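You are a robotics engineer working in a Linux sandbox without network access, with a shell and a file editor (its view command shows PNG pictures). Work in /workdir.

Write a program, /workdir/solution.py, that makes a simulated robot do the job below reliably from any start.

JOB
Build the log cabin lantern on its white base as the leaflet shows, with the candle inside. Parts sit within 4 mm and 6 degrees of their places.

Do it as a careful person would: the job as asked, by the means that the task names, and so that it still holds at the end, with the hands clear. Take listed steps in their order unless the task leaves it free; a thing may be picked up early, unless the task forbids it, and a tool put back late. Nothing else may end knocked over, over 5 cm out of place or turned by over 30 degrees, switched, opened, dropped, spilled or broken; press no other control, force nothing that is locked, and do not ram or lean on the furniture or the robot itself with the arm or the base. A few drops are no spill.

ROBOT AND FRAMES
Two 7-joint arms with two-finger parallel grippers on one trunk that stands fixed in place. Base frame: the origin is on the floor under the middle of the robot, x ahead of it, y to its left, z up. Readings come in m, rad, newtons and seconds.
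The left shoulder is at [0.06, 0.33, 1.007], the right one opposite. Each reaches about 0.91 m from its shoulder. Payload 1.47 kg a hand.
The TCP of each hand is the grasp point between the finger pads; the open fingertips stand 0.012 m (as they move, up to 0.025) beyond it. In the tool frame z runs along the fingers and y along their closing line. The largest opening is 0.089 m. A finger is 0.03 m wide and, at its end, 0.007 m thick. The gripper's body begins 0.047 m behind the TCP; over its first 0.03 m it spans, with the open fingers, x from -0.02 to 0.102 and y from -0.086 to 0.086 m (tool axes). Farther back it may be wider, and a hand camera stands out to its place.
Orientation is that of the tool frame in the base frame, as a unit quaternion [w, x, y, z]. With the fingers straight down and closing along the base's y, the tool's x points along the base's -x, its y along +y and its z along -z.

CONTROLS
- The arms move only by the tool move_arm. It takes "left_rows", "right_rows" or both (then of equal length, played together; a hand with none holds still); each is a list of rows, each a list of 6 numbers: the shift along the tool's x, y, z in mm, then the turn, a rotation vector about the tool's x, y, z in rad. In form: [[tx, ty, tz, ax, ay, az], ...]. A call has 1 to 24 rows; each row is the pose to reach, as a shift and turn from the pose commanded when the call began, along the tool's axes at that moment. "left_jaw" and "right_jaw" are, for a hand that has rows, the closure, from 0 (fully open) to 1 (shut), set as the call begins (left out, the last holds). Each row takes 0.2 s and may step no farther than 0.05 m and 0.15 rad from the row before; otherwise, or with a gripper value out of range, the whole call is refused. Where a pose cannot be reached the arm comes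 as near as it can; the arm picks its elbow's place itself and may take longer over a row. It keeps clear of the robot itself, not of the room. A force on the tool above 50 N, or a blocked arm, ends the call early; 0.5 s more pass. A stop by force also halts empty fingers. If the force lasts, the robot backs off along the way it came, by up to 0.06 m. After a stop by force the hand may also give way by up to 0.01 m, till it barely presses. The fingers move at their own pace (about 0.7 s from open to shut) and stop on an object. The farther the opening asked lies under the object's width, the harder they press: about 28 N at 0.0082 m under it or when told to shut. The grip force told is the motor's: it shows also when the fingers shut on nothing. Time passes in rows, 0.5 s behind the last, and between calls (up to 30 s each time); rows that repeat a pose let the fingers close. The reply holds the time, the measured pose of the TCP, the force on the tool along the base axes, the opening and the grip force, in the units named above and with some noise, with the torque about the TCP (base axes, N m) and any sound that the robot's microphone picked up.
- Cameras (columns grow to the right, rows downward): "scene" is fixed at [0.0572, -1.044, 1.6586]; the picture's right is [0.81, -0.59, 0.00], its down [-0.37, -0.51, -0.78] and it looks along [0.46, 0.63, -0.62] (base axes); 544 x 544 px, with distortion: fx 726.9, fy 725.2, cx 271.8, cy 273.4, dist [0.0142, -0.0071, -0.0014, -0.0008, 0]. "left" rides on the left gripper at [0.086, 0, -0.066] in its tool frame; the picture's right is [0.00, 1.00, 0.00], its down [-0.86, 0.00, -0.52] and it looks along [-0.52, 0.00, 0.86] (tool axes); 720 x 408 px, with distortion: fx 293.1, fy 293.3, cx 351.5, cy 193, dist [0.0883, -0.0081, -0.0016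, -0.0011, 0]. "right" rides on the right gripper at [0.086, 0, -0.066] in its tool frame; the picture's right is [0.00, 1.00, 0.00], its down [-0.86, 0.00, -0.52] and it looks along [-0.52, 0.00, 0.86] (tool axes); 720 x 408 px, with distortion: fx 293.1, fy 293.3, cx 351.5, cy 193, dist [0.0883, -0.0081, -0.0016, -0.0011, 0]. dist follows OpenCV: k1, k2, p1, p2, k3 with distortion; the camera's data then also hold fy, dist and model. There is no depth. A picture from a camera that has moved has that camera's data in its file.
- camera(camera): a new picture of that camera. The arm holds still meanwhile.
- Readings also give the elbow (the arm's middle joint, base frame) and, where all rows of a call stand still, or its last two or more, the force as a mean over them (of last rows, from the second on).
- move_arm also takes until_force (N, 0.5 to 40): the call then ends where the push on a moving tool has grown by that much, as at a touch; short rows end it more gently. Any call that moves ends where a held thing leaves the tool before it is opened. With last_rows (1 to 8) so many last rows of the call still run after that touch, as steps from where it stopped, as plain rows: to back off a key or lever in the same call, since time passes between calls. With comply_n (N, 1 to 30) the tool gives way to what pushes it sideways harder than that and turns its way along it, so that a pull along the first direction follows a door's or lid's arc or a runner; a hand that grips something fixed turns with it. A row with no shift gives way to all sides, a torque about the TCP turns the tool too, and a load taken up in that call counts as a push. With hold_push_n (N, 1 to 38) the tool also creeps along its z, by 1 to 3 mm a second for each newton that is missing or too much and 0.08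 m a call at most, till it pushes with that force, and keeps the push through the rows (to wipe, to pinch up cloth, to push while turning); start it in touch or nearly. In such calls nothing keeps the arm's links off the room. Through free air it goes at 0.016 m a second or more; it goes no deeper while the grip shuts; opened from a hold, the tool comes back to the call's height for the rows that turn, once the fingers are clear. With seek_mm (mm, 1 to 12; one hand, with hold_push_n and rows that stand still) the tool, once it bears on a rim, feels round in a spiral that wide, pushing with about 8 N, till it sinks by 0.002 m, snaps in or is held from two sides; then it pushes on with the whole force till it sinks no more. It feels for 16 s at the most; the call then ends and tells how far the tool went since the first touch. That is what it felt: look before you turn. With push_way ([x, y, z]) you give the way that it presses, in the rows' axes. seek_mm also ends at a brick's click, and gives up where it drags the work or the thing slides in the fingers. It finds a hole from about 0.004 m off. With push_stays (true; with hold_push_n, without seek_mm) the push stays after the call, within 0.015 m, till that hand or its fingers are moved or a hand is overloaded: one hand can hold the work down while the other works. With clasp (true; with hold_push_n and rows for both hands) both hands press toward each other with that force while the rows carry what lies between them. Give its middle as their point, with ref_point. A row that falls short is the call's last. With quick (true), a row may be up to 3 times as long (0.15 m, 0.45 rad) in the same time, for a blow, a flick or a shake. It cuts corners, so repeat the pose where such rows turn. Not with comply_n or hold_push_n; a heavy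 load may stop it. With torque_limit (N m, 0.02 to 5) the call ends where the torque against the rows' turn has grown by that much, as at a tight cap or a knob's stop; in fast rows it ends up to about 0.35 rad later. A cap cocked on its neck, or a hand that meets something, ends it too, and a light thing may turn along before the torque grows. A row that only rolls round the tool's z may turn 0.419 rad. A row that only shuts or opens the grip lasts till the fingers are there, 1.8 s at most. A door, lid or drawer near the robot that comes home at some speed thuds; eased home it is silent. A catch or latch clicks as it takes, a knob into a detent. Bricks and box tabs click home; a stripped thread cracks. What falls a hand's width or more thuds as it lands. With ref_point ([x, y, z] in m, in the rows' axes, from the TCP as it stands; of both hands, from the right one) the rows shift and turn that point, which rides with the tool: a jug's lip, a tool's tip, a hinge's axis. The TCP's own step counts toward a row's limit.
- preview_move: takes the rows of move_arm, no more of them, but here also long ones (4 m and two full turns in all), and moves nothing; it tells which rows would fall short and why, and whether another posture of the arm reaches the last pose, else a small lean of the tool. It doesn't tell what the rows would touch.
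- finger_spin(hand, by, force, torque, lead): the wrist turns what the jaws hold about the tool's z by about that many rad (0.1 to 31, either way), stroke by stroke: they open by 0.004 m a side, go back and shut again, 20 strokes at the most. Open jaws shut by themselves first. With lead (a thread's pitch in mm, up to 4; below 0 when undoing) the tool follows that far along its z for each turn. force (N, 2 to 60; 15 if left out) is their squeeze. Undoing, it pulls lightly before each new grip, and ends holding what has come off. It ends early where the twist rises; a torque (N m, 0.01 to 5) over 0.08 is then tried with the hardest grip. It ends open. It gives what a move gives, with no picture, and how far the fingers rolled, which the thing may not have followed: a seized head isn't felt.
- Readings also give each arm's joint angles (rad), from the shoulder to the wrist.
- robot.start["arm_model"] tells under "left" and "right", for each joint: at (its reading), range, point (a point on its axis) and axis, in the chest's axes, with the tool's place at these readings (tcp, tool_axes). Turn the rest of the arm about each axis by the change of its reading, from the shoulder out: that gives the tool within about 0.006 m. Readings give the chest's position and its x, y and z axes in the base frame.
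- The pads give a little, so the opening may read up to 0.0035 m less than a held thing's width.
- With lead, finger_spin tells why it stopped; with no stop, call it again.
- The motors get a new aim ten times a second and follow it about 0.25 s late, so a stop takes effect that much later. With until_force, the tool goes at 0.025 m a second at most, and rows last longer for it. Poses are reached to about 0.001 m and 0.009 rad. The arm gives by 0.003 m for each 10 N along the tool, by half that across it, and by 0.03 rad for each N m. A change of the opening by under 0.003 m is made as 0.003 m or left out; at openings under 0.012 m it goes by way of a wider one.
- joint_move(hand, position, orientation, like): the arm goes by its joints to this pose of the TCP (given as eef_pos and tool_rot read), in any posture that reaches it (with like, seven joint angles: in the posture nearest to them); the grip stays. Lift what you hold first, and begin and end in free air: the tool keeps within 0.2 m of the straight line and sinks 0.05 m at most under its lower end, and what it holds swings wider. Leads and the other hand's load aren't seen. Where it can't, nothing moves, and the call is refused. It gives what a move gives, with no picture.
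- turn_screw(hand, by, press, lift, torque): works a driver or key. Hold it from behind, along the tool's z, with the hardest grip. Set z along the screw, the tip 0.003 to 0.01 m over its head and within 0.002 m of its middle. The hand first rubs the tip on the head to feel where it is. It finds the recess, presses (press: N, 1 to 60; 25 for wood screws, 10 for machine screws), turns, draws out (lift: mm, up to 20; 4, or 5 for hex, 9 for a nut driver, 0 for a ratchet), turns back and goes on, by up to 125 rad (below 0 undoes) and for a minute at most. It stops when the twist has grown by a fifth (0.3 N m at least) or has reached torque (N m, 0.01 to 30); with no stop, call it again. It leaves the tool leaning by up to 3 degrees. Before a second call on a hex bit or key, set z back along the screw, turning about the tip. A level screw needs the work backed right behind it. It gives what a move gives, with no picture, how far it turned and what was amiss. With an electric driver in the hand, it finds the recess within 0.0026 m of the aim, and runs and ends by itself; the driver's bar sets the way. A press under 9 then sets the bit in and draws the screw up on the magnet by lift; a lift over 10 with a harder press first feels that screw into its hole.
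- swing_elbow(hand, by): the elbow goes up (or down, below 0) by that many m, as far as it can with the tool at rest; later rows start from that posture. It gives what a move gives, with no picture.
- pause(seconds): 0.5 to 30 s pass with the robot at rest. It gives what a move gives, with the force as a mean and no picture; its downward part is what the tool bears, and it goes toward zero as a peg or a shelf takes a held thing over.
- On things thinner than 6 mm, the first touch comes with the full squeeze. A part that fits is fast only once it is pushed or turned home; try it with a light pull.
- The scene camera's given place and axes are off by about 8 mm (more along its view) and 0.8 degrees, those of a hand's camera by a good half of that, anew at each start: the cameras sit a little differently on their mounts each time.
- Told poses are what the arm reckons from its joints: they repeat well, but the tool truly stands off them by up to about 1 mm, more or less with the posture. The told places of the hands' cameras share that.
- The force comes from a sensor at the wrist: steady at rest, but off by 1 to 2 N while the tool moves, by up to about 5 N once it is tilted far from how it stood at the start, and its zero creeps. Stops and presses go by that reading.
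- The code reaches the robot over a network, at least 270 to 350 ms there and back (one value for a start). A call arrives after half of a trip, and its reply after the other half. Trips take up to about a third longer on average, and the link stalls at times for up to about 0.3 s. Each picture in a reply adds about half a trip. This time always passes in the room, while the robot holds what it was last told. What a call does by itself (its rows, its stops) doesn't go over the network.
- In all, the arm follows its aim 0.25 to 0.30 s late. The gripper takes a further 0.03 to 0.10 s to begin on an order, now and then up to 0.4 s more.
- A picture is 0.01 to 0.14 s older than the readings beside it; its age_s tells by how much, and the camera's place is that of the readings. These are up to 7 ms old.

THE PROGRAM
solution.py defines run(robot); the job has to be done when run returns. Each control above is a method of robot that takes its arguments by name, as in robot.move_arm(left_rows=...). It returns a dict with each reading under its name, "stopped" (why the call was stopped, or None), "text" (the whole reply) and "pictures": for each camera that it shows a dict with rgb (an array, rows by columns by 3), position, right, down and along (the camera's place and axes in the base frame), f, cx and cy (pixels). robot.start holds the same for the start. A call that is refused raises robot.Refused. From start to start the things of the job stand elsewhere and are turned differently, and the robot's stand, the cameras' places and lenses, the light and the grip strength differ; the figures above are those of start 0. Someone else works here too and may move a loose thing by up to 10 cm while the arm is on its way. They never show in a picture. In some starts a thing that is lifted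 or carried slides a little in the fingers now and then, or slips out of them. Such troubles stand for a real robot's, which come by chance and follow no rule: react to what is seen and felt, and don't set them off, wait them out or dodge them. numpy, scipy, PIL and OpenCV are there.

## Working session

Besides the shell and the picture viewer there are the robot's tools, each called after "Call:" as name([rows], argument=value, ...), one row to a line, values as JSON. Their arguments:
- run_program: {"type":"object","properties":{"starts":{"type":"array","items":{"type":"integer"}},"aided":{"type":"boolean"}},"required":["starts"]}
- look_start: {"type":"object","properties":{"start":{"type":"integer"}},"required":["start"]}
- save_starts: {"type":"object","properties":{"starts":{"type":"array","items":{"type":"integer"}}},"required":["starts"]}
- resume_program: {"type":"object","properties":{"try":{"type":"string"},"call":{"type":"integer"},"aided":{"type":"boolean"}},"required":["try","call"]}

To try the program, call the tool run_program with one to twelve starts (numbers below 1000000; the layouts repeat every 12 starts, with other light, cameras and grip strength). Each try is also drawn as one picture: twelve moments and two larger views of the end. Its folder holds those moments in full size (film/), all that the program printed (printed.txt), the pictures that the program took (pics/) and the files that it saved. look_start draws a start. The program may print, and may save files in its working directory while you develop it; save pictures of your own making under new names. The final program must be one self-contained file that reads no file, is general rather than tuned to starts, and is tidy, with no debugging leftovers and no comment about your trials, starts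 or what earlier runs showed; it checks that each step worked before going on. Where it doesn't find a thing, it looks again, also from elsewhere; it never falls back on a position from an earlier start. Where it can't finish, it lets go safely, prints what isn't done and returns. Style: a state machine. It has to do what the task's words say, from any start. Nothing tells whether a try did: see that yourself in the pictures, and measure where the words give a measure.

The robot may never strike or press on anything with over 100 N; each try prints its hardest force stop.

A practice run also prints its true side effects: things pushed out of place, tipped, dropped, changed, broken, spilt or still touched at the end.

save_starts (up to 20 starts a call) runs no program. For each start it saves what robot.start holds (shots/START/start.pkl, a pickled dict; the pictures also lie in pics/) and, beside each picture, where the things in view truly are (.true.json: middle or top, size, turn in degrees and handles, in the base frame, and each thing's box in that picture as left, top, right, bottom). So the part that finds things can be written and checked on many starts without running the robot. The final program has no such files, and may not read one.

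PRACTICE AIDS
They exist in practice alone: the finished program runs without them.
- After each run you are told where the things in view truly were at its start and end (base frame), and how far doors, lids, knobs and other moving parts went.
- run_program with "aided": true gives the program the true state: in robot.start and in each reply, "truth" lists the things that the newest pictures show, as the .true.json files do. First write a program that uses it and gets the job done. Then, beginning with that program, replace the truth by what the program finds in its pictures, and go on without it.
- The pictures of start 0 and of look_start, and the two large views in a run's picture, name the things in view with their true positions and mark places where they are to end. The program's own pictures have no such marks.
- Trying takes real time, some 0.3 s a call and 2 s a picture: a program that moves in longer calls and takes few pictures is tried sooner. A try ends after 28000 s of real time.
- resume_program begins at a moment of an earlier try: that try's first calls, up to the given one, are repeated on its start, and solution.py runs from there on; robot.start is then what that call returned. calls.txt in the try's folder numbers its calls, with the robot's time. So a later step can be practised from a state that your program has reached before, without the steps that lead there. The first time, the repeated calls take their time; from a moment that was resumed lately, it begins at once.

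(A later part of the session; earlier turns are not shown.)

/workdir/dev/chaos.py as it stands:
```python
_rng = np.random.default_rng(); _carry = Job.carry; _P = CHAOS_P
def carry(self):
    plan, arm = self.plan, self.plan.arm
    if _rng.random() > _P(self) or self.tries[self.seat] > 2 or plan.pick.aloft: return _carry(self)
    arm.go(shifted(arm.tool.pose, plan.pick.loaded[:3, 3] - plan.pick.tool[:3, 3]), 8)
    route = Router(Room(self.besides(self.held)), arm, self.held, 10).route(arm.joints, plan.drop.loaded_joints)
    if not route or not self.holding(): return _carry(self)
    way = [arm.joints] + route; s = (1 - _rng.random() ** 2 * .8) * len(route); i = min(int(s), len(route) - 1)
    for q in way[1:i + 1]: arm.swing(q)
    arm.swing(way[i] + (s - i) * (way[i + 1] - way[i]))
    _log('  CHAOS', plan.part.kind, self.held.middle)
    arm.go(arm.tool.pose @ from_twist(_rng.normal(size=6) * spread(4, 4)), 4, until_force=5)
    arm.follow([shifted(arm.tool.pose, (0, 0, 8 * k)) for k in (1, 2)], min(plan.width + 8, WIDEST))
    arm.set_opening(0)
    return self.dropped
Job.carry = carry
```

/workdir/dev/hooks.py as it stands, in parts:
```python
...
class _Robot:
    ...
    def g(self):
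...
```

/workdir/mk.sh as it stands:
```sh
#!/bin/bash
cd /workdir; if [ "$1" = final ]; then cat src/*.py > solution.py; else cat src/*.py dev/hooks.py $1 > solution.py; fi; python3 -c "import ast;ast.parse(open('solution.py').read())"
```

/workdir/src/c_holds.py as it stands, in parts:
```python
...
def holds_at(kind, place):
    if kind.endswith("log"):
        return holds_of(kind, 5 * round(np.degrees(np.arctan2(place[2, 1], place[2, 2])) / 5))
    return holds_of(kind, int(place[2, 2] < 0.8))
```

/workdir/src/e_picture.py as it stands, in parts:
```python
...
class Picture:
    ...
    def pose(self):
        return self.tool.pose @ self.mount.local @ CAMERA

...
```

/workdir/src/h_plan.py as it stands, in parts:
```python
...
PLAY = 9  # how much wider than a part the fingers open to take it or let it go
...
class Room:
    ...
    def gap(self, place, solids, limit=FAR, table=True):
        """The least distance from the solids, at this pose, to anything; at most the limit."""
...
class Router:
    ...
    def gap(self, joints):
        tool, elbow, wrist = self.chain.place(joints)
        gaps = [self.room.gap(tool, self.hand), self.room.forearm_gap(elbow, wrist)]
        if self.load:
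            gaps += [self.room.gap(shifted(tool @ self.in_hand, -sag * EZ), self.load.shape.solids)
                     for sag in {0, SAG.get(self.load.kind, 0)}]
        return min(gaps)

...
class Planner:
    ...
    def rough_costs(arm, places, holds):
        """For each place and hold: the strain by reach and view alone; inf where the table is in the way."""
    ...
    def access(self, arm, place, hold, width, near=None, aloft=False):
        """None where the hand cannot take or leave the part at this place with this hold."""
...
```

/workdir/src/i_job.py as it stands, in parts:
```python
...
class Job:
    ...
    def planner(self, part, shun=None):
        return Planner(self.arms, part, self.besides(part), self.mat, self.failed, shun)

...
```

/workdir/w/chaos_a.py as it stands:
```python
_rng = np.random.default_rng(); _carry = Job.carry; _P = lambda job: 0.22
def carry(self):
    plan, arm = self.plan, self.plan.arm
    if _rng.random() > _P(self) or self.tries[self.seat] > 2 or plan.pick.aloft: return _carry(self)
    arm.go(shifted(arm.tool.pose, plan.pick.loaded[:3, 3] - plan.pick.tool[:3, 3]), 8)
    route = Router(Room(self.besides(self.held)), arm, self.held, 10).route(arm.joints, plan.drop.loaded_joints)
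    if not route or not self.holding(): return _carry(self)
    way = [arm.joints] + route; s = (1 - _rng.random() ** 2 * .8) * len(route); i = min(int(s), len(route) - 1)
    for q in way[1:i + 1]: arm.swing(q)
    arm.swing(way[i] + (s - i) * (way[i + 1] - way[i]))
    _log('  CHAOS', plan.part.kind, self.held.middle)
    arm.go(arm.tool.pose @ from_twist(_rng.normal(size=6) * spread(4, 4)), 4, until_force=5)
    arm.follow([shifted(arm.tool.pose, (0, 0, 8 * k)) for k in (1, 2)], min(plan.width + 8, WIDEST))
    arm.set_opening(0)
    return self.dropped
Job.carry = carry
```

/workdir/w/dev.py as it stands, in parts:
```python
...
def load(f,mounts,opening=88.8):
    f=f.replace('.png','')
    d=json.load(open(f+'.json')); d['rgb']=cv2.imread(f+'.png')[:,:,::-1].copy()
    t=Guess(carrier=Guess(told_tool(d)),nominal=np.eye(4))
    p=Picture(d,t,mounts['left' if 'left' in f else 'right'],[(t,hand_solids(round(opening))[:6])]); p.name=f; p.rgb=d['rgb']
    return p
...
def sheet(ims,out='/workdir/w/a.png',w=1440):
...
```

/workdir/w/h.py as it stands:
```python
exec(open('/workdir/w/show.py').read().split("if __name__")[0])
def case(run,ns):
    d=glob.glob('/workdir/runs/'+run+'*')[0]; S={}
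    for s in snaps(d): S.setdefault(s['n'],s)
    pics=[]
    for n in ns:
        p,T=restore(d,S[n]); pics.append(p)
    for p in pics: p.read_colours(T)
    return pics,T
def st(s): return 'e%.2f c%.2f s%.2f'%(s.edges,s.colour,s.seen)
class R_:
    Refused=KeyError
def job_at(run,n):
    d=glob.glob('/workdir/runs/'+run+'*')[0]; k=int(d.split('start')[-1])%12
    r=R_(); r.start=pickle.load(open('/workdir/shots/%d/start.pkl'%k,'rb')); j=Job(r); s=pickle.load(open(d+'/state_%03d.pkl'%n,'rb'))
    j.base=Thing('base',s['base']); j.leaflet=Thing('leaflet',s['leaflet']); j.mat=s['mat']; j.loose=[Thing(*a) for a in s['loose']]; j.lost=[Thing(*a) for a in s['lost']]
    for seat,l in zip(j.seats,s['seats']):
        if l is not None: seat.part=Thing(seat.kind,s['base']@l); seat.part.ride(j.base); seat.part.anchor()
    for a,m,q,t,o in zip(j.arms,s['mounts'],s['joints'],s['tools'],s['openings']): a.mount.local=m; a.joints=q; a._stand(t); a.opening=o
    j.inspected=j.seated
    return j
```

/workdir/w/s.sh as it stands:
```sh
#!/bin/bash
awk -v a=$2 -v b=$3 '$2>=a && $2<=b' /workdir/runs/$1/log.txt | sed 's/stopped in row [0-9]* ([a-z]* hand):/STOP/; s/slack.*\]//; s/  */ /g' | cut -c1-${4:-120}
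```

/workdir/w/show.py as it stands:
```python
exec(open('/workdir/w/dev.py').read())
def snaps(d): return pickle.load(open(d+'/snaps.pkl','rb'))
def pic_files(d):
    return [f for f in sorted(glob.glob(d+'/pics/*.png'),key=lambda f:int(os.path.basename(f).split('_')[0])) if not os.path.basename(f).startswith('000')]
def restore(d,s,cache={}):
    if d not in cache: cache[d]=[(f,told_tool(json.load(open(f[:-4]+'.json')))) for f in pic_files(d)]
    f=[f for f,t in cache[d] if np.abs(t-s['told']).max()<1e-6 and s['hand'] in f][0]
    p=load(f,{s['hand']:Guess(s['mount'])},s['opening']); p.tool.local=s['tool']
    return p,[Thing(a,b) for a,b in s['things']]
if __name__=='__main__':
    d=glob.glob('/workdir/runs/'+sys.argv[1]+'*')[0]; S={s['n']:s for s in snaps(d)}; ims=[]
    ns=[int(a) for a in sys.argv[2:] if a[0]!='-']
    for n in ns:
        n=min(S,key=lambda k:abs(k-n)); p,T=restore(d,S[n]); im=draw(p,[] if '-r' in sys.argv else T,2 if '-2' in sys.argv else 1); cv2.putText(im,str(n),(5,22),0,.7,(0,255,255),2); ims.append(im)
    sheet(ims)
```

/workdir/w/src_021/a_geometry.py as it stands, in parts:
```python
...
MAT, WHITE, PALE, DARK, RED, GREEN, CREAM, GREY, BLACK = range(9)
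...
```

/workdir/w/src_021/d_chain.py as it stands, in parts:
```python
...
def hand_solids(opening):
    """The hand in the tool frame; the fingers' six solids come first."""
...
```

Call:
resume_program(try="022_start3", call=615)

```text
start 3: the program ran to its end; ended at 1651 s after 81 calls; force stops 0; side effects: cab gable0 on the floor; cab fir1 on the floor; picture: runs/023_start3/film.png
truly, at the start (base frame, m): cabin base middle [0.712, -0.029, 0.755], turned -92.0 degrees; battery candle middle [0.564, 0.051, 0.758], turned -84.0 degrees; long dark log middle [0.643, 0.235, 0.751], turned -90.0 degrees; long dark log middle [0.807, 0.247, 0.751], turned -95.0 degrees; short log middle [0.6, -0.24, 0.751], turned 0.0 degrees; short log middle [0.591, -0.295, 0.751], turned -11.0 degrees; long pale log middle [0.547, 0.216, 0.751], turned -92.0 degrees; long pale log middle [0.7, 0.232, 0.751], turned -83.0 degrees; short log middle [0.582, -0.359, 0.751], turned -5.0 degrees; short log middle [0.597, -0.413, 0.751], turned -4.0 degrees; long pale log middle [0.589, 0.235, 0.751], turned -90.0 degrees; long pale log middle [0.751, 0.235, 0.751], turned -90.0 degrees; gable middle [0.585, 0.39, 0.773], turned 16.0 degrees; gable middle [0.858, -0.496, 0.773], turned -16.0 degrees; ridge beam middle [0.881, -0.338, 0.76], turned -81.0 degrees; roof board middle [0.556, -0.101, 0.751], turned -92.0 degrees
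truly, at the end (base frame, m): cabin base middle [0.72, -0.004, 0.755], turned -95.0 degrees; battery candle middle [0.73, -0.016, 0.777], turned -90.0 degrees; long dark log middle [0.773, 0.016, 0.767], turned -95.0 degrees; long dark log middle [0.673, 0.026, 0.767], turned -95.0 degrees; short log middle [0.741, 0.023, 0.788], turned -18.0 degrees; short log middle [0.553, -0.406, 0.751], turned 125.0 degrees; long pale log middle [0.775, 0.053, 0.794], turned -66.0 degrees; long pale log middle [0.609, -0.038, 0.751], turned -97.0 degrees; short log middle [0.713, -0.103, 0.767], turned -4.0 degrees; short log middle [0.699, 0.102, 0.784], turned 18.0 degrees; long pale log middle [0.744, -0.061, 0.803], turned -71.0 degrees; long pale log middle [0.542, -0.021, 0.751], turned -100.0 degrees; gable middle [-0.303, -0.676, 0.011], turned 118.0 degrees; gable middle [0.729, -0.185, 0.758], turned -1.0 degrees; ridge beam middle [0.687, -0.006, 0.792], turned -60.0 degrees; roof board middle [0.676, 0.001, 0.814], turned -94.0 degrees
Stopped: not found: chimney, tree, ridge, gable, gable, candle
Not in place: candle, dark log, dark log, short log, short log, pale log, pale log, short log, short log, pale log, pale log, gable, gable, ridge, board, board, tree, tree, chimney
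```

View /workdir/runs/023_start3/film.png

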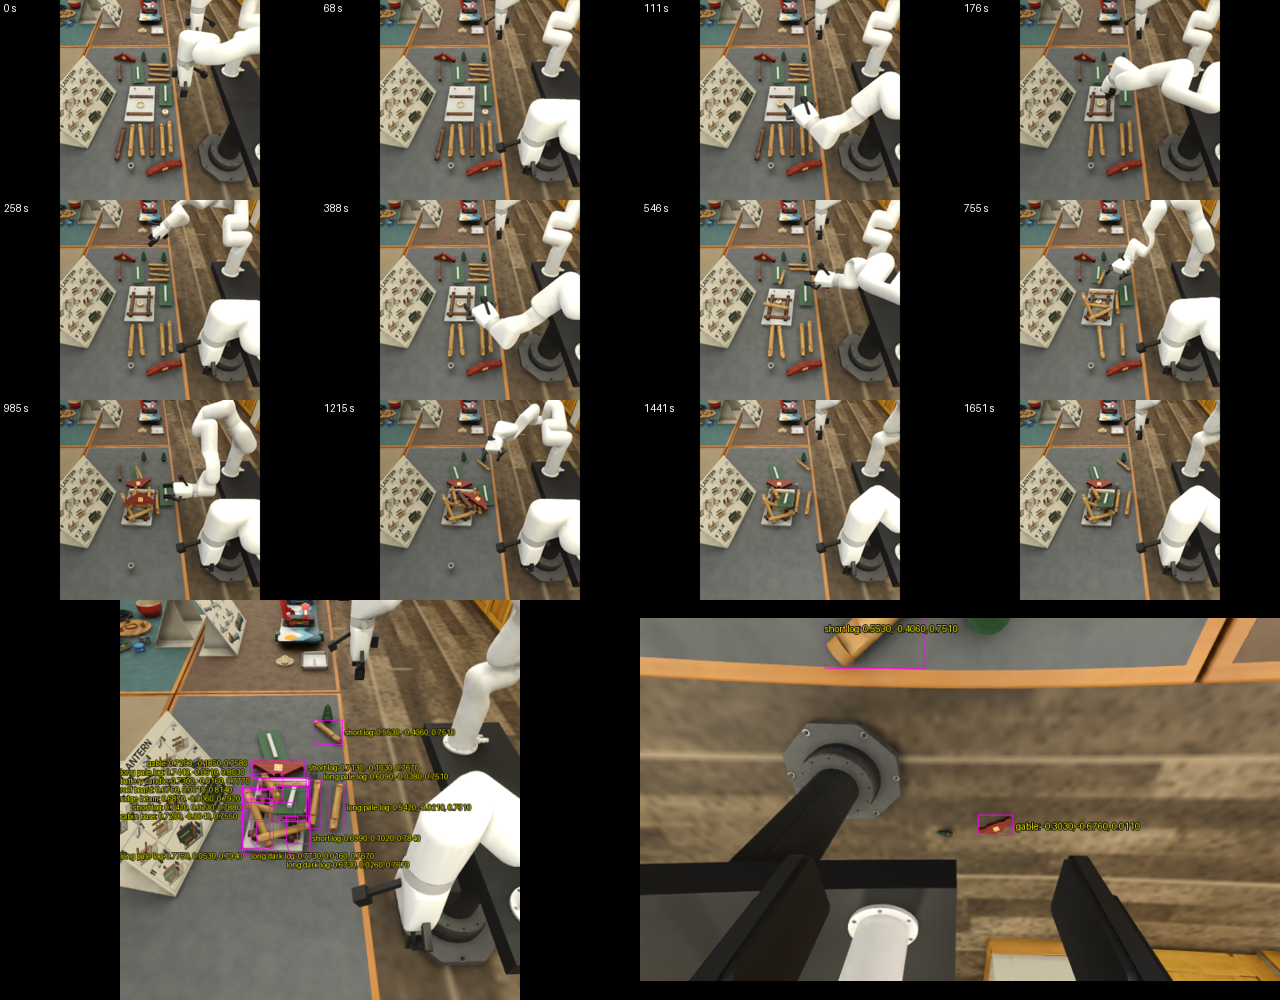

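```bash
cd /workdir && head -30 runs/023_start3/log.txt | sed 's/  */ /g' | cut -c1-150; head -3 runs/023_start3/calls.txt | cut -c1-200
```

```text
 0 615 lose chimney [740.3 380.9 739.9]
 0 615 CHOOSE
 0 615 SEARCH
1359 616 join l 0 [636.5 21.6 963.7] F [-1.6 0.5 0.3] w0.0 
1360 617 move l 1 [636.7 21.4 963.8] F [-1.5 0.5 0.4] w88.7 
1366 619 join l 0 [682.6 134.9 956.9] F [-2.7 0.2 0.6] w88.7 
1367 620 join l 0 [682.9 134.8 926.6] F [-2.5 0.1 0.4] w88.7 
1371 622 join l 0 [ 683.1 136.3 1062.5] F [-2.7 -0.2 0.3] w88.7 
1375 623 join l 0 [622.9 99.9 994.7] F [-1.8 0.1 -0.2] w88.7 
1378 624 join l 0 [563. 65.7 963.1] F [-1.9 0.3 0.9] w88.7 
1379 625 join l 0 [562.7 65.2 902.7] F [-2. 0. 1.1] w88.7 
1384 627 join l 0 [450.1 450.2 979.8] F [-1.7 -0.2 -0.8] w88.7 
1387 628 join r 0 [637.1 -26.7 963.8] F [-1.6 0.2 0.2] w43.1 
1388 629 move r 1 [636.6 -27. 963.8] F [-1.2 0.2 0.2] w88.7 
1393 631 join r 0 [ 683.3 -141.5 956. ] F [-1. 0.5 0.4] w88.7 
1395 632 join r 0 [ 683.2 -140.3 927.3] F [-1.2 0.3 0.5] w88.7 
1399 634 join r 0 [ 683. -140.8 1061.7] F [-1.1 0.5 0.3] w88.7 
1402 635 join r 0 [ 623.2 -105.4 994.5] F [-1.1 0.2 0.2] w88.7 
1405 636 join r 0 [562.1 -70.8 962.7] F [-1.3 -0.1 0.4] w88.7 
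1407 637 join r 0 [563.2 -70.8 902.3] F [-1.2 0.2 0.7] w88.7 
1407 638 BASE [0. 0. 0. 0. 0. 0.]
1407 638 gather upright []
1407 638 gather piled []
1407 638 gather fallen []
1407 638 gather piled []
1407 638 gather piled []
1407 638 gather piled []
1407 638 lose tree [ 755.9 -146.6 756. ]
1407 638 lose board [712.3 -7.1 821.3]
1407 638 lose ridge [714.1 -5.1 861.7]
1 3.2 s joint_move
2 8.5 s joint_move
3 8.9 s camera
```

```bash
cd /workdir && sed 's/CHAOS_P/lambda job: {"chimney": 0.7, "tree": 0.4, "board": 0.35, "ridge": 0.35, "gable": 0.35}.get(job.plan.part.kind, 0.08)/' dev/chaos.py > w/chaos_a.py; ./mk.sh w/chaos_a.py
```

```text
(no output)
```

Call:
run_program(starts=[6,7,8,9,10,11])

```text
start 6: the program ran to its end; ended at 879 s after 371 calls; force stops 0; side effects: none; picture: runs/024_start6/film.png
truly, at the start (base frame, m): cabin base middle [0.738, -0.025, 0.755], turned -87.0 degrees; battery candle middle [0.581, 0.064, 0.758], turned -101.0 degrees; long dark log middle [0.64, 0.238, 0.751], turned -93.0 degrees; long dark log middle [0.815, 0.259, 0.751], turned -96.0 degrees; short log middle [0.6, -0.238, 0.751], turned 4.0 degrees; short log middle [0.609, -0.29, 0.751], turned 7.0 degrees; long pale log middle [0.513, 0.171, 0.751], turned -93.0 degrees; long pale log middle [0.707, 0.24, 0.751], turned -87.0 degrees; short log middle [0.612, -0.347, 0.751], turned -3.0 degrees; short log middle [0.61, -0.415, 0.751], turned 1.0 degrees; long pale log middle [0.584, 0.244, 0.751], turned -92.0 degrees; long pale log middle [0.754, 0.253, 0.751], turned -91.0 degrees; gable middle [0.631, 0.388, 0.773], turned -15.0 degrees; gable middle [0.737, -0.481, 0.773], turned 9.0 degrees; ridge beam middle [0.829, -0.323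, 0.76], turned -93.0 degrees; roof board middle [0.555, -0.1, 0.751], turned -89.0 degrees
truly, at the end (base frame, m): cabin base middle [0.738, -0.025, 0.755], turned -87.0 degrees; battery candle middle [0.522, 0.24, 0.758], turned -101.0 degrees; long dark log middle [0.787, 0.003, 0.767], turned -87.0 degrees; long dark log middle [0.687, -0.002, 0.767], turned -87.0 degrees; short log middle [0.733, 0.07, 0.778], turned 2.0 degrees; short log middle [0.741, -0.069, 0.778], turned 3.0 degrees; long pale log middle [0.681, 0.239, 0.751], turned -31.0 degrees; long pale log middle [0.687, -0.001, 0.789], turned -87.0 degrees; short log middle [0.74, -0.069, 0.8], turned 2.0 degrees; short log middle [0.732, 0.071, 0.8], turned 2.0 degrees; long pale log middle [0.786, 0.003, 0.789], turned -87.0 degrees; long pale log middle [0.786, 0.004, 0.811], turned -87.0 degrees; gable middle [0.631, 0.388, 0.773], turned -15.0 degrees; gable middle [0.6, 0.037, 0.751], turned 104.0 degrees; ridge beam middle [0.829, -0.323, 0.76], turned -93.0 degrees; roof board middle [0.562, -0.2, 0.751], turned -90.0 degrees
Stopped: no way was found to move a gable
Not in place: candle, pale log, gable, gable, ridge, board, board, tree, tree, chimney

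start 7: the program ran to its end; ended at 891 s after 373 calls; force stops 0; side effects: none; picture: runs/024_start7/film.png
truly, at the start (base frame, m): cabin base middle [0.721, -0.065, 0.755], turned -91.0 degrees; battery candle middle [0.575, 0.059, 0.758], turned -71.0 degrees; long dark log middle [0.654, 0.218, 0.751], turned -92.0 degrees; long dark log middle [0.819, 0.198, 0.751], turned -104.0 degrees; short log middle [0.572, -0.244, 0.751], turned -4.0 degrees; short log middle [0.6, -0.295, 0.751], turned 0.0 degrees; long pale log middle [0.545, 0.224, 0.751], turned -90.0 degrees; long pale log middle [0.698, 0.235, 0.751], turned -90.0 degrees; short log middle [0.594, -0.35, 0.751], turned 5.0 degrees; short log middle [0.596, -0.416, 0.751], turned 2.0 degrees; long pale log middle [0.593, 0.234, 0.751], turned -93.0 degrees; long pale log middle [0.75, 0.241, 0.751], turned -85.0 degrees; gable middle [0.601, 0.397, 0.773], turned -5.0 degrees; gable middle [0.759, -0.495, 0.773], turned -5.0 degrees; ridge beam middle [0.877, -0.295, 0.76], turned -69.0 degrees; roof board middle [0.553, -0.09, 0.751], turned -94.0 degrees
truly, at the end (base frame, m): cabin base middle [0.721, -0.065, 0.755], turned -91.0 degrees; battery candle middle [0.722, -0.04, 0.774], turned -72.0 degrees; long dark log middle [0.772, -0.04, 0.767], turned -91.0 degrees; long dark log middle [0.672, -0.039, 0.767], turned -91.0 degrees; short log middle [0.721, -0.11, 0.778], turned -1.0 degrees; short log middle [0.724, 0.03, 0.778], turned -1.0 degrees; long pale log middle [0.772, -0.041, 0.789], turned -91.0 degrees; long pale log middle [0.672, -0.037, 0.81], turned 88.0 degrees; short log middle [0.724, 0.031, 0.8], turned -2.0 degrees; short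 log middle [0.721, -0.109, 0.8], turned -2.0 degrees; long pale log middle [0.772, -0.041, 0.81], turned -91.0 degrees; long pale log middle [0.673, -0.038, 0.789], turned -92.0 degrees; gable middle [0.723, 0.031, 0.844], turned -2.0 degrees; gable middle [0.72, -0.11, 0.844], turned -2.0 degrees; ridge beam middle [0.619, -0.184, 0.763], turned -146.0 degrees; roof board middle [0.553, -0.088, 0.751], turned -95.0 degrees
Stopped: the ridge cannot be set down
Not in place: ridge, board, board, tree, tree, chimney

start 8: the program ran to its end; ended at 1240 s after 517 calls; force stops 0; side effects: cab roof0 on the floor; picture: runs/024_start8/film.png
truly, at the start (base frame, m): cabin base middle [0.721, -0.05, 0.755], turned -92.0 degrees; battery candle middle [0.562, 0.072, 0.758], turned -109.0 degrees; long dark log middle [0.654, 0.257, 0.751], turned -87.0 degrees; long dark log middle [0.863, 0.173, 0.751], turned -87.0 degrees; short log middle [0.594, -0.235, 0.751], turned 1.0 degrees; short log middle [0.61, -0.301, 0.751], turned -7.0 degrees; long pale log middle [0.528, 0.223, 0.751], turned -87.0 degrees; long pale log middle [0.704, 0.243, 0.751], turned -87.0 degrees; short log middle [0.582, -0.358, 0.751], turned -4.0 degrees; short log middle [0.601, -0.411, 0.751], turned -4.0 degrees; long pale log middle [0.604, 0.222, 0.751], turned -94.0 degrees; long pale log middle [0.761, 0.224, 0.751], turned -95.0 degrees; gable middle [0.632, 0.396, 0.773], turned -6.0 degrees; gable middle [0.764, -0.498, 0.773], turned -18.0 degrees; ridge beam middle [0.879, -0.287, 0.76], turned -66.0 degrees; roof board middle [0.549, -0.074, 0.751], turned -96.0 degrees
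truly, at the end (base frame, m): 
Stopped: not found: board
Not in place: board, board, tree, tree, chimney

start 9: the program ran to its end; ended at 1495 s after 633 calls; force stops 0; side effects: none; picture: runs/024_start9/film.png
truly, at the start (base frame, m): cabin base middle [0.716, -0.047, 0.755], turned -91.0 degrees; battery candle middle [0.528, 0.092, 0.758], turned -77.0 degrees; long dark log middle [0.645, 0.228, 0.751], turned -93.0 degrees; long dark log middle [0.897, 0.22, 0.751], turned -85.0 degrees; short log middle [0.617, -0.24, 0.751], turned 4.0 degrees; short log middle [0.59, -0.301, 0.751], turned -2.0 degrees; long pale log middle [0.519, 0.258, 0.751], turned -96.0 degrees; long pale log middle [0.697, 0.235, 0.751], turned -90.0 degrees; short log middle [0.59, -0.353, 0.751], turned -4.0 degrees; short log middle [0.611, -0.407, 0.751], turned 2.0 degrees; long pale log middle [0.586, 0.256, 0.751], turned -85.0 degrees; long pale log middle [0.792, 0.222, 0.751], turned -72.0 degrees; gable middle [0.596, 0.418, 0.773], turned 22.0 degrees; gable middle [0.788, -0.5, 0.773], turned -26.0 degrees; ridge beam middle [0.86, -0.292, 0.76], turned -90.0 degrees; roof board middle [0.57, -0.054, 0.751], turned -89.0 degrees
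truly, at the end (base frame, m): cabin base middle [0.716, -0.047, 0.755], turned -91.0 degrees; long dark log middle [0.767, -0.022, 0.767], turned 89.0 degrees; long dark log middle [0.667, -0.02, 0.767], turned -91.0 degrees; short log middle [0.718, 0.049, 0.778], turned -1.0 degrees; short log middle [0.718, 0.049, 0.8], turned -1.0 degrees; long pale log middle [0.767, -0.022, 0.81], turned -91.0 degrees; long pale log middle [0.667, -0.02, 0.789], turned -91.0 degrees; short log middle [0.716, -0.091, 0.778], turned 0.0 degrees; short log middle [0.716, -0.091, 0.8], turned -1.0 degrees; long pale log middle [0.767, -0.021, 0.789], turned -91.0 degrees; long pale log middle [0.667, -0.021, 0.81], turned -91.0 degrees; gable middle [0.718, 0.048, 0.844], turned -1.0 degrees; gable middle [0.715, -0.092, 0.844], turned -1.0 degrees; ridge beam middle [0.717, -0.022, 0.881], turned -91.0 degrees; roof board middle [0.668, -0.021, 0.857], turned -91.0 degrees; roof board middle [0.765, -0.022, 0.857], turned -91.0 degrees
The lantern is built.

start 10: the program ran to its end; ended at 1593 s after 685 calls; force stops 0; side effects: none; picture: runs/024_start10/film.png
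truly, at the start (base frame, m): cabin base middle [0.707, -0.03, 0.755], turned -90.0 degrees; battery candle middle [0.521, 0.09, 0.758], turned -88.0 degrees; long dark log middle [0.657, 0.231, 0.751], turned -89.0 degrees; long dark log middle [0.803, 0.232, 0.751], turned -84.0 degrees; short log middle [0.606, -0.229, 0.751], turned -8.0 degrees; short log middle [0.59, -0.286, 0.751], turned -5.0 degrees; long pale log middle [0.538, 0.226, 0.751], turned -96.0 degrees; long pale log middle [0.697, 0.235, 0.751], turned -90.0 degrees; short log middle [0.602, -0.364, 0.751], turned -2.0 degrees; short log middle [0.603, -0.412, 0.751], turned -2.0 degrees; long pale log middle [0.59, 0.238, 0.751], turned -89.0 degrees; long pale log middle [0.751, 0.235, 0.751], turned -90.0 degrees; gable middle [0.598, 0.402, 0.773], turned -23.0 degrees; gable middle [0.749, -0.511, 0.773], turned 11.0 degrees; ridge beam middle [0.877, -0.289, 0.76], turned -67.0 degrees; roof board middle [0.557, -0.082, 0.751], turned -91.0 degrees
truly, at the end (base frame, m): cabin base middle [0.707, -0.03, 0.755], turned -90.0 degrees; long dark log middle [0.757, -0.005, 0.767], turned -90.0 degrees; long dark log middle [0.657, -0.005, 0.767], turned -90.0 degrees; short log middle [0.707, 0.065, 0.778], turned 0.0 degrees; short log middle [0.708, -0.075, 0.778], turned 0.0 degrees; long pale log middle [0.759, -0.004, 0.81], turned -90.0 degrees; long pale log middle [0.758, -0.004, 0.789], turned -90.0 degrees; short log middle [0.708, 0.065, 0.8], turned 0.0 degrees; short log middle [0.709, -0.074, 0.8], turned 0.0 degrees; long pale log middle [0.659, -0.005, 0.81], turned -90.0 degrees; long pale log middle [0.658, -0.005, 0.789], turned -90.0 degrees; gable middle [0.709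, 0.066, 0.844], turned 0.0 degrees; gable middle [0.71, -0.074, 0.844], turned 0.0 degrees; ridge beam middle [0.71, -0.004, 0.881], turned -90.0 degrees; roof board middle [0.661, -0.005, 0.857], turned -90.0 degrees; roof board middle [0.758, -0.005, 0.857], turned -90.0 degrees
Stopped: not found: chimney
Not in place: tree, chimney

start 11: the program ran to its end; ended at 1470 s after 636 calls; force stops 0; side effects: none; picture: runs/024_start11/film.png
truly, at the start (base frame, m): cabin base middle [0.712, -0.053, 0.755], turned -89.0 degrees; battery candle middle [0.563, 0.076, 0.758], turned -105.0 degrees; long dark log middle [0.648, 0.263, 0.751], turned -94.0 degrees; long dark log middle [0.828, 0.234, 0.751], turned -75.0 degrees; short log middle [0.6, -0.233, 0.751], turned 1.0 degrees; short log middle [0.586, -0.288, 0.751], turned 10.0 degrees; long pale log middle [0.531, 0.224, 0.751], turned -82.0 degrees; long pale log middle [0.707, 0.24, 0.751], turned -87.0 degrees; short log middle [0.605, -0.348, 0.751], turned 4.0 degrees; short log middle [0.58, -0.398, 0.751], turned 5.0 degrees; long pale log middle [0.6, 0.24, 0.751], turned -90.0 degrees; long pale log middle [0.751, 0.235, 0.751], turned -90.0 degrees; gable middle [0.63, 0.399, 0.773], turned -6.0 degrees; gable middle [0.75, -0.506, 0.773], turned -16.0 degrees; ridge beam middle [0.854, -0.336, 0.76], turned -88.0 degrees; roof board middle [0.544, -0.078, 0.751], turned -88.0 degrees
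truly, at the end (base frame, m): cabin base middle [0.712, -0.053, 0.755], turned -89.0 degrees; long dark log middle [0.662, -0.029, 0.767], turned -89.0 degrees; long dark log middle [0.762, -0.027, 0.767], turned -88.0 degrees; short log middle [0.71, 0.042, 0.778], turned 1.0 degrees; short log middle [0.714, -0.098, 0.778], turned 2.0 degrees; long pale log middle [0.762, -0.026, 0.81], turned -89.0 degrees; long pale log middle [0.662, -0.03, 0.81], turned -89.0 degrees; short log middle [0.71, 0.042, 0.8], turned 2.0 degrees; long pale log middle [0.762, -0.026, 0.789], turned -88.0 degrees; long pale log middle [0.662, -0.029, 0.789], turned -89.0 degrees; gable middle [0.714, -0.098, 0.844], turned 2.0 degrees; gable middle [0.711, 0.042, 0.844], turned 2.0 degrees; ridge beam middle [0.712, -0.027, 0.881], turned -89.0 degrees; roof board middle [0.761, -0.026, 0.857], turned -88.0 degrees; roof board middle [0.664, -0.029, 0.857], turned -88.0 degrees; chimney middle [0.712, -0.027, 0.905], turned -71.0 degrees
The lantern is built.
```

```bash
cd /workdir; for s in 6 7 8 9 10 11; do echo == $s; grep -h "CHAOS\|gather.*array\|lose\|PUT_BACK\|HAND_OVER\|STAGE\|BAD\|route None" runs/024_start$s/log.txt | sed 's/array//g; s/  */ /g' | cut -c1-125 | tail -n +2 | grep -v "plan ridge\|plan board"; done | head -150
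```

```text
== 6
 105 33 gather fallen [('pale log', ([583.5, 244.9, 750.6]), ([-0., 0., 1.]), 'e0.58 c0.90')]
 337 139 lose pale log [583.2 245.7 739.8]
 365 148 gather upright [('pale log', ([668.4, 232.2, 751. ]), ([-0. , 0.8, 0.6]), 'e0.55 c0.90')]
 641 275 CHAOS gable [ 758.1 -133.2 902.6]
 645 278 lose gable [ 757.4 -138.3 893.8]
 683 293 gather piled [('gable', ([ 754.2, -179.2, 764.1]), ([ 0.2, 0.9, -0.4]), 'e0.81 c0.67')]
 724 302 CHAOS gable [642.4 103.4 878.5]
 729 305 lose gable [615.9 81.7 880. ]
 768 320 gather fallen [('gable', ([596.3, 29.7, 758.7]), ([0. , 1. , 0.3]), 'e0.75 c0.71')]
 806 335 plan pale log [687.3 2.2 799.8] STAGE [680. 240. 740.] left z [ 0. -2. -10.] [ 2. -1. -10.] w 22.8 at [ 3.1 0. 28.5]
 839 351 plan candle [736.2 0.8 755.9] STAGE [520. 240. 740.] right z [ 3. 0. -9.] [ 3. 0. -9.] w 38 at [-0.8 -0. 33.8] cost 
== 7
 240 105 CHAOS short log [ 707. -137.3 818.9]
 244 108 lose short log [ 703.1 -138.7 830.8]
 282 123 gather piled [('short log', ([ 707.3, -163.2, 766.7]), ([0. , 0.2, 1. ]), 'e0.78 c0.85')]
 547 249 CHAOS pale log [698.8 235.8 818.8]
 551 252 lose pale log [699.7 233.9 820. ]
 568 259 gather upright [('pale log', ([697.2, 233.3, 750.8]), ([-0. , -0.5, 0.8]), 'e0.83 c0.91')]
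 743 335 CHAOS ridge [ 725.9 -354.3 822. ]
 747 338 lose ridge [ 723.4 -343.1 813.4]
 758 345 gather piled [('ridge', ([ 689.7, -360.9, 762.2]), ([ 0.1, 1. , -0.1]), 'e0.74 c0.87')]
 802 352 CHAOS ridge [ 627.2 -228.9 842.2]
 806 355 lose ridge [ 642.9 -235.6 844.5]
 823 362 gather piled [('ridge', ([ 620.1, -184.5, 763.5]), ([ 0.1, -0.9, -0.4]), 'e0.72 c0.81')]
 863 369 route None gaps 3.3 40.0 cpu 4.4 [-0.7 0.8 1.2 2. -1.6 0.9 0.7] [-0.6 0.7 1.3 2.1 -2. 0.6 2.1]
 863 369 route None gaps 3.3 40.0 cpu 3.7 [-0.7 0.8 1.2 2. -1.6 0.9 0.7] [-0.6 0.7 1.3 2.1 -2. 0.6 2.1]
 863 369 PUT_BACK
 863 369 route None gaps 3.3 1.9 cpu 3.7 [-0.7 0.8 1.2 2. -1.6 0.9 0.7] [-0.8 1. 1.4 2. -1.7 1.1 0.7]
 863 369 route None gaps 3.3 1.9 cpu 4.4 [-0.7 0.8 1.2 2. -1.6 0.9 0.7] [-0.8 1. 1.4 2. -1.7 1.1 0.7]
== 8
 325 145 CHAOS pale log [672.9 -24.6 838.5]
 329 148 lose pale log [665.7 -31.4 849.1]
 373 165 gather piled [('pale log', ([685.6, -31.7, 796.9]), ([0. , 1. , 0.1]), 'e0.75 c0.77')]
 542 235 lose pale log [516.6 185.7 739.2]
 571 248 gather upright [('pale log', ([518.3, 149. , 750.2]), ([-0., 0., 1.]), 'e0.82 c0.94')]
 685 300 CHAOS gable [738.7 143.3 904.6]
 690 303 lose gable [738.7 150.3 886.7]
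 730 319 gather upright [('gable', ([737.1, 149.8, 772.5]), ([0., 0., 1.]), 'e0.80 c0.78')]
 952 418 CHAOS board [615.4 -51. 919.6]
 957 421 lose board [626. -53.9 924.6]
1002 439 gather fallen [('board', ([576.2, -49.4, 751.5]), ([-0. , -0.2, -1. ]), 'e0.70 c0.87')]
1038 449 CHAOS board [539.6 -4.5 900.2]
1042 452 lose board [543.7 -12.9 919.1]
== 9
 125 47 lose dark log [630.4 236.3 739.2]
 146 55 gather fallen [('dark log', ([635.4, 314.5, 750.2]), ([ 0. , -0.1, 1. ]), 'e0.78 c0.81')]
 282 117 CHAOS short log [ 671.9 -221.4 813.7]
 286 120 lose short log [ 682.1 -216.3 809.1]
 326 135 gather upright [('short log', ([ 682. , -217.1, 750.5]), ([ 0., -0., 1.]), 'e0.77 c0.95')]
 768 332 lose ridge [ 824.5 -411.4 782.4]
 782 339 gather upright [('ridge', ([ 864.2, -385.8, 759.5]), ([ 0., -0., 1.]), 'e0.62 c0.81')]
1047 461 CHAOS tree [ 689.9 -413.3 847.9]
1052 464 lose tree [ 694.9 -414.8 824.8]
1065 471 gather fallen [('tree', ([ 789.8, -471. , 756.4]), ([ 0.9, 0.4, -0.2]), 'e0.79 c0.65')]
1121 494 CHAOS chimney [720.2 -17.2 942.3]
1126 497 lose chimney [720. -9.9 946.8]
1173 517 gather piled [('chimney', ([749.5, 22.2, 885.5]), ([ 0.2, -0.9, -0.3]), 'e0.83 c0.24')]
1173 517 plan chimney [738.5 8.7 890.6] STAGE [535.5 -18.9 751.9] right z [ 3. 4. -9.] [ 2. 7. -7.] w 28.6 at [ 5.4 -20.1 26.
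1224 527 CHAOS chimney [604.7 13.5 881. ]
1229 530 lose chimney [591. 0.8 900. ]
1267 545 gather fallen [('chimney', ([575.5, -94.8, 752.1]), ([ 0. , -1. , 0.1]), 'e0.66 c0.73')]
1309 562 plan tree [ 749.9 -468.4 764.7] STAGE [ 569. -452.8 765.4] right z [ 3. -1. -9.] [ 3. -1. -9.] w 34 at [20.5 5.5 44.
1369 586 CHAOS tree [ 643.7 -208. 827.1]
1374 589 lose tree [ 616.6 -230. 809. ]
1411 605 gather fallen [('tree', ([ 514.1, -208.3, 756.1]), ([-0.3, -0.9, -0.2]), 'e0.74 c0.77')]
== 10
 391 181 lose short log [ 700.4 -230. 806.5]
 406 188 gather upright [('short log', ([ 696. , -194.9, 751.2]), ([0. , 0.8, 0.5]), 'e0.75 c0.92')]
 425 194 lose short log [ 696.1 -186.2 745.5]
 459 209 gather upright [('short log', ([ 695.9, -195. , 751.3]), ([0. , 0.8, 0.6]), 'e0.68 c0.92')]
 740 335 lose ridge [ 581.5 -341.9 783.2]
 755 342 gather upright [('ridge', ([ 580.5, -339.4, 759.8]), ([-0., 0., 1.]), 'e0.63 c0.80')]
 852 391 CHAOS board [662.1 -8.1 897.9]
 856 394 lose board [666.5 -4.4 908.6]
 895 409 gather piled [('board', ([632.9, -2.9, 847. ]), ([0.2, 0.6, 0.8]), 'e0.90 c0.73')]
1063 481 CHAOS tree [ 755.4 -162.5 855.7]
1068 484 lose tree [ 760.3 -156.4 831.2]
1112 504 gather fallen [('tree', ([ 762.4, -280.3, 756.9]), ([ 0.5, 0.8, -0.2]), 'e0.73 c0.73')]
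1146 514 CHAOS tree [ 669. -405.7 857.6]
1150 517 lose tree [ 669.5 -404.4 832.5]
1163 524 gather fallen [('tree', ([ 748.5, -496.3, 756.3]), ([ 0.2, 1. , -0.2]), 'e0.76 c0.73')]
1200 533 HAND_OVER
1222 548 PUT_BACK
1245 558 lose tree [ 728.3 -268.1 766.2]
1258 565 gather piled [('tree', ([ 767.6, -278.6, 756.7]), ([ 0.5, 0.8, -0.2]), 'e0.72 c0.77')]
1258 565 plan tree [ 721.4 -466.1 764.8] STAGE [ 574.1 -441.5 765.4] right z [ -0. -1. -10.] [ -0. -2. -10.] w 42 at [ 5. 18.
1350 603 CHAOS chimney [761.6 107.4 903.5]
1354 606 lose chimney [757. 109.4 898.3]
== 11
 230 96 lose short log [ 598.5 -237.2 739.8]
 255 105 gather upright [('short log', ([ 622.3, -231.5, 750.6]), ([0., 0., 1.]), 'e0.78 c0.93')]
 571 254 CHAOS gable [707.9 250.3 882.8]
 576 257 lose gable [714.6 243.4 869.2]
 589 264 gather fallen [('gable', ([714.9, 302.9, 750.7]), ([ 0., -1., -0.]), 'e0.76 c0.71')]
 611 271 CHAOS gable [ 749.8 -507. 859.2]
 615 274 lose gable [ 747.1 -510. 843.6]
 623 279 gather upright [('gable', ([ 740.6, -519.5, 773. ]), ([0., 0., 1.]), 'e0.82 c0.78')]
 701 305 CHAOS gable [ 582.7 -179.1 876.5]
 706 308 lose gable [ 583.2 -165.7 866.7]
 751 326 gather fallen [('gable', ([ 570.5, -370.7, 750.3]), ([ 0., -1., -0.]), 'e0.83 c0.68')]
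 792 335 CHAOS gable [620.8 189.1 904.9]
 796 338 lose gable [622.3 166.8 912. ]
 826 352 gather fallen [('gable', ([700.5, 148.1, 750.6]), ([ 0., -1., -0.]), 'e0.79 c0.74')]
 878 363 HAND_OVER
 995 417 CHAOS ridge [ 836.3 -387.4 801.1]
 999 420 lose ridge [ 846.4 -391.7 799.8]
1014 427 gather upright [('ridge', ([ 859. , -398.4, 759.4]), ([0., 0., 1.]), 'e0.67 c0.83')]
1274 550 CHAOS tree [ 763.9 -182.6 854.5]
1278 553 lose tree [ 758. -182.6 832. ]
1322 573 gather piled [('tree', ([ 758. , -183.2, 795.8]), ([ 0., -0., 1.]), 'e0.69 c0.77')]
```

```bash
cd /workdir && python3 - <<'EOF'
import pickle
for r in ('024_start6','024_start7','024_start10'):
    S=pickle.load(open(f'/workdir/runs/{r}/snaps.pkl','rb')); print(r,[s['n'] for s in S][-30:])
EOF
python3 w/show.py 024_start6 308 320 && cp w/a.png w/b.png && python3 w/show.py 024_start7 358 362 && cp w/a.png w/c.png && python3 w/show.py 024_start10 609 612 && python3 -c "
import cv2,numpy as np
cv2.imwrite('w/a.png',np.vstack([cv2.imread('w/'+f+'.png') for f in 'bca']))"; w/s.sh 024_start7 362 372 170
```

```text
024_start6 [283, 285, 288, 290, 293, 297, 308, 310, 313, 316, 318, 320, 308, 310, 313, 316, 318, 320, 324, 329, 331, 335, 339, 345, 347, 351, 356, 362, 364, 368]
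024_start7 [269, 271, 279, 283, 286, 290, 296, 298, 303, 307, 312, 314, 318, 322, 326, 331, 341, 343, 345, 341, 343, 345, 348, 358, 360, 362, 358, 360, 362, 366]
024_start10 [595, 599, 609, 611, 614, 618, 621, 625, 629, 632, 634, 636, 639, 641, 643, 645, 648, 651, 653, 655, 658, 660, 662, 664, 667, 670, 674, 678, 680, 683]
 823 362 gather upright []
 823 362 gather piled []
 823 362 gather fallen []
 823 362 gather piled [('ridge', array([ 620.1, -184.5, 763.5]), array([ 0.1, -0.9, -0.4]), 'e0.72 c0.81')]
 823 362 CHOOSE
 823 362 plan ridge [ 629.5 -200.2 770.5] HAND [570. -18.5 863.3] right z [ 5. -1. -9.] [ 7. 2. -7.] w 25.3 at [ 30.7 -20.6 12.6] cost 4.1 cpu 19.2
 823 362 APPROACH
 848 363 move r 1 [ 472.8 -291.9 902.8] F [-0.7 -0.6 0.9] w34.0 
 854 364 join r 0 [ 555.3 -186. 846.6] F [-0.3 -0.6 0.7] w34.0 
 856 365 join r 0 [ 631.8 -162.7 817. ] F [-0.4 -0.4 0.8] w34.0 
 856 366 see ridge e0.82 c0.81 s0.77 moved [ 0.3 -0.8 -0.4 -1.5 0.1 -0.8] 
 856 366 GRASP
 860 367 move r 10 [ 641.6 -168.9 790.5] F [-0.8 -1. 2.1] w33.6 
 861 368 move r 1 [ 641.3 -168.5 790.5] F [-1.1 -0.1 0.9] w26.0 
 861 368 CARRY
 863 369 move r 7 [ 641.7 -168.9 839.9] F [-0.4 -0.5 0.3] w26.0 
 863 369 route None gaps 3.3 40.0 cpu 4.4 [-0.7 0.8 1.2 2. -1.6 0.9 0.7] [-0.6 0.7 1.3 2.1 -2. 0.6 2.1]
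 863 369 route None gaps 3.3 40.0 cpu 3.7 [-0.7 0.8 1.2 2. -1.6 0.9 0.7] [-0.6 0.7 1.3 2.1 -2. 0.6 2.1]
 863 369 PUT_BACK
 863 369 route None gaps 3.3 1.9 cpu 3.7 [-0.7 0.8 1.2 2. -1.6 0.9 0.7] [-0.8 1. 1.4 2. -1.7 1.1 0.7]
 863 369 route None gaps 3.3 1.9 cpu 4.4 [-0.7 0.8 1.2 2. -1.6 0.9 0.7] [-0.8 1. 1.4 2. -1.7 1.1 0.7]
 884 370 move r 24 [ 641.4 -168.1 790.3] F [-0.7 -0.2 1. ] w26.0 STOP the force on the tool changed by as much as was asked; the
 886 371 move r 1 [ 641.7 -168.5 790.4] F [-0.2 -0.5 0.9] w34.0 
 888 372 move r 6 [ 642. -168.9 829.9] F [-0.4 -0.1 0.8] w34.0 
 888 372 FINISH
```

View /workdir/w/a.png

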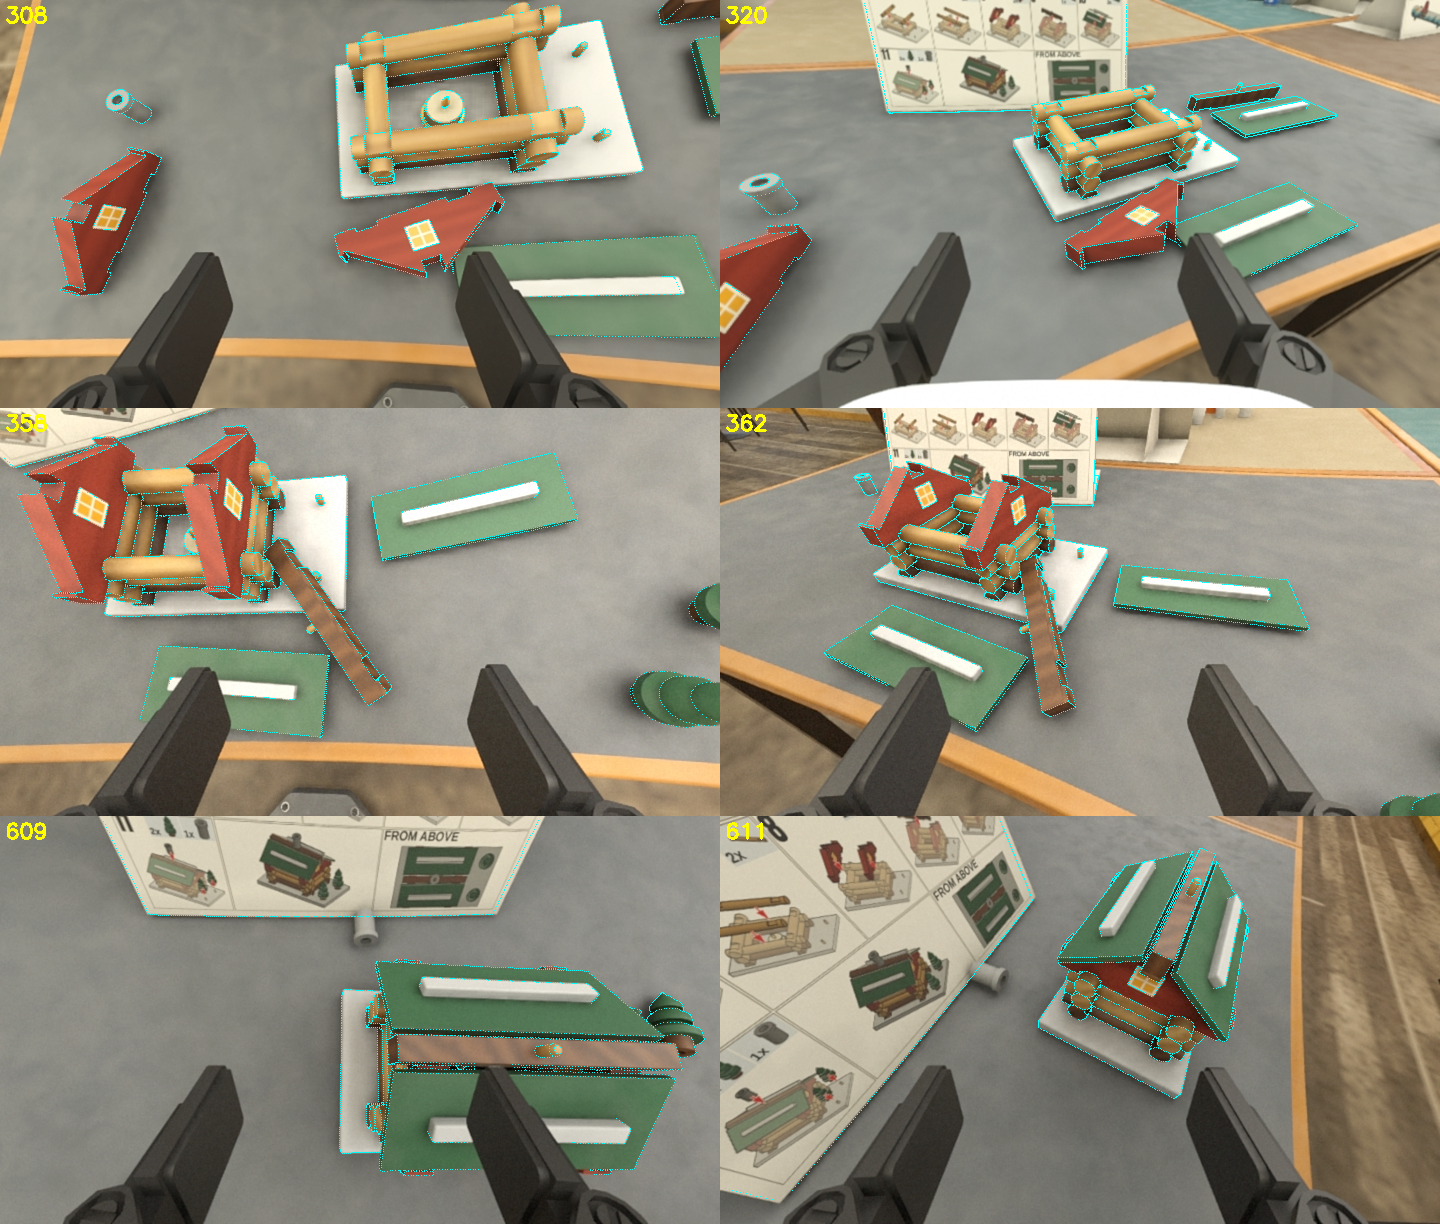

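```bash
cd /workdir && cat > w/t43.py <<'EOF'
exec(open('/workdir/w/h.py').read())
for n in (320,368):
    j=job_at('024_start6',n); g=[t for t in j.loose if t.kind=='gable' and t.pose[2,2]<.8][0]; P_=j.planner(g); H=holds_at('gable',g.pose)
    print(n,g.middle,g.pose[:3,:3].T,[(t.kind,t.middle) for t in j.loose if t.kind=='board'])
    for arm in j.arms:
        c=P_.rough_costs(arm,g.pose[None],H)[0]
        for i in np.flatnonzero(np.isfinite(c)):
            if H.widths[i]>60:
                tool=g.pose@H.tools[i]; hand=hand_solids(round(H.widths[i]+PLAY))
                print(arm.name,H.widths[i],tool[:3,2],'fing %.1f rest %.1f'%(P_.room.gap(tool,hand[:4],9),P_.room.gap(tool,hand[4:],16)),P_.access(arm,g.pose,H.tools[i],H.widths[i]) is not None)
        print(arm.name,'thin',sum(P_.access(arm,g.pose,H.tools[i],H.widths[i]) is not None for i in np.flatnonzero(np.isfinite(c)&(H.widths<60))))
pics,T=case('024_start10',[609,611,614,618])
sheet([cv2.cvtColor(cv2.resize(np.uint8(127+127*p.odds[GREY]),None,fx=2,fy=2),cv2.COLOR_GRAY2BGR) for p in pics[:2]])
EOF
OMP_NUM_THREADS=1 python3 w/t43.py 2>&1 | cut -c1-150
```

```text
320 [596.34  29.66 758.75] [[ 0.3  -0.95  0.  ]
 [ 0.24  0.08  0.97]
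 [-0.92 -0.29  0.25]] [('board', array([ 752.37, -338.67,  751.11])), ('board', array([ 555.12, -100.05,  751.21]))]
left thin 0
right thin 0
Traceback (most recent call last):
  File "/workdir/w/t43.py", line 3, in <module>
    j=job_at('024_start6',n); g=[t for t in j.loose if t.kind=='gable' and t.pose[2,2]<.8][0]; P_=j.planner(g); H=holds_at('gable',g.pose)
  File "<string>", line 15, in job_at
FileNotFoundError: [Errno 2] No such file or directory: '/workdir/runs/024_start6/state_368.pkl'
```

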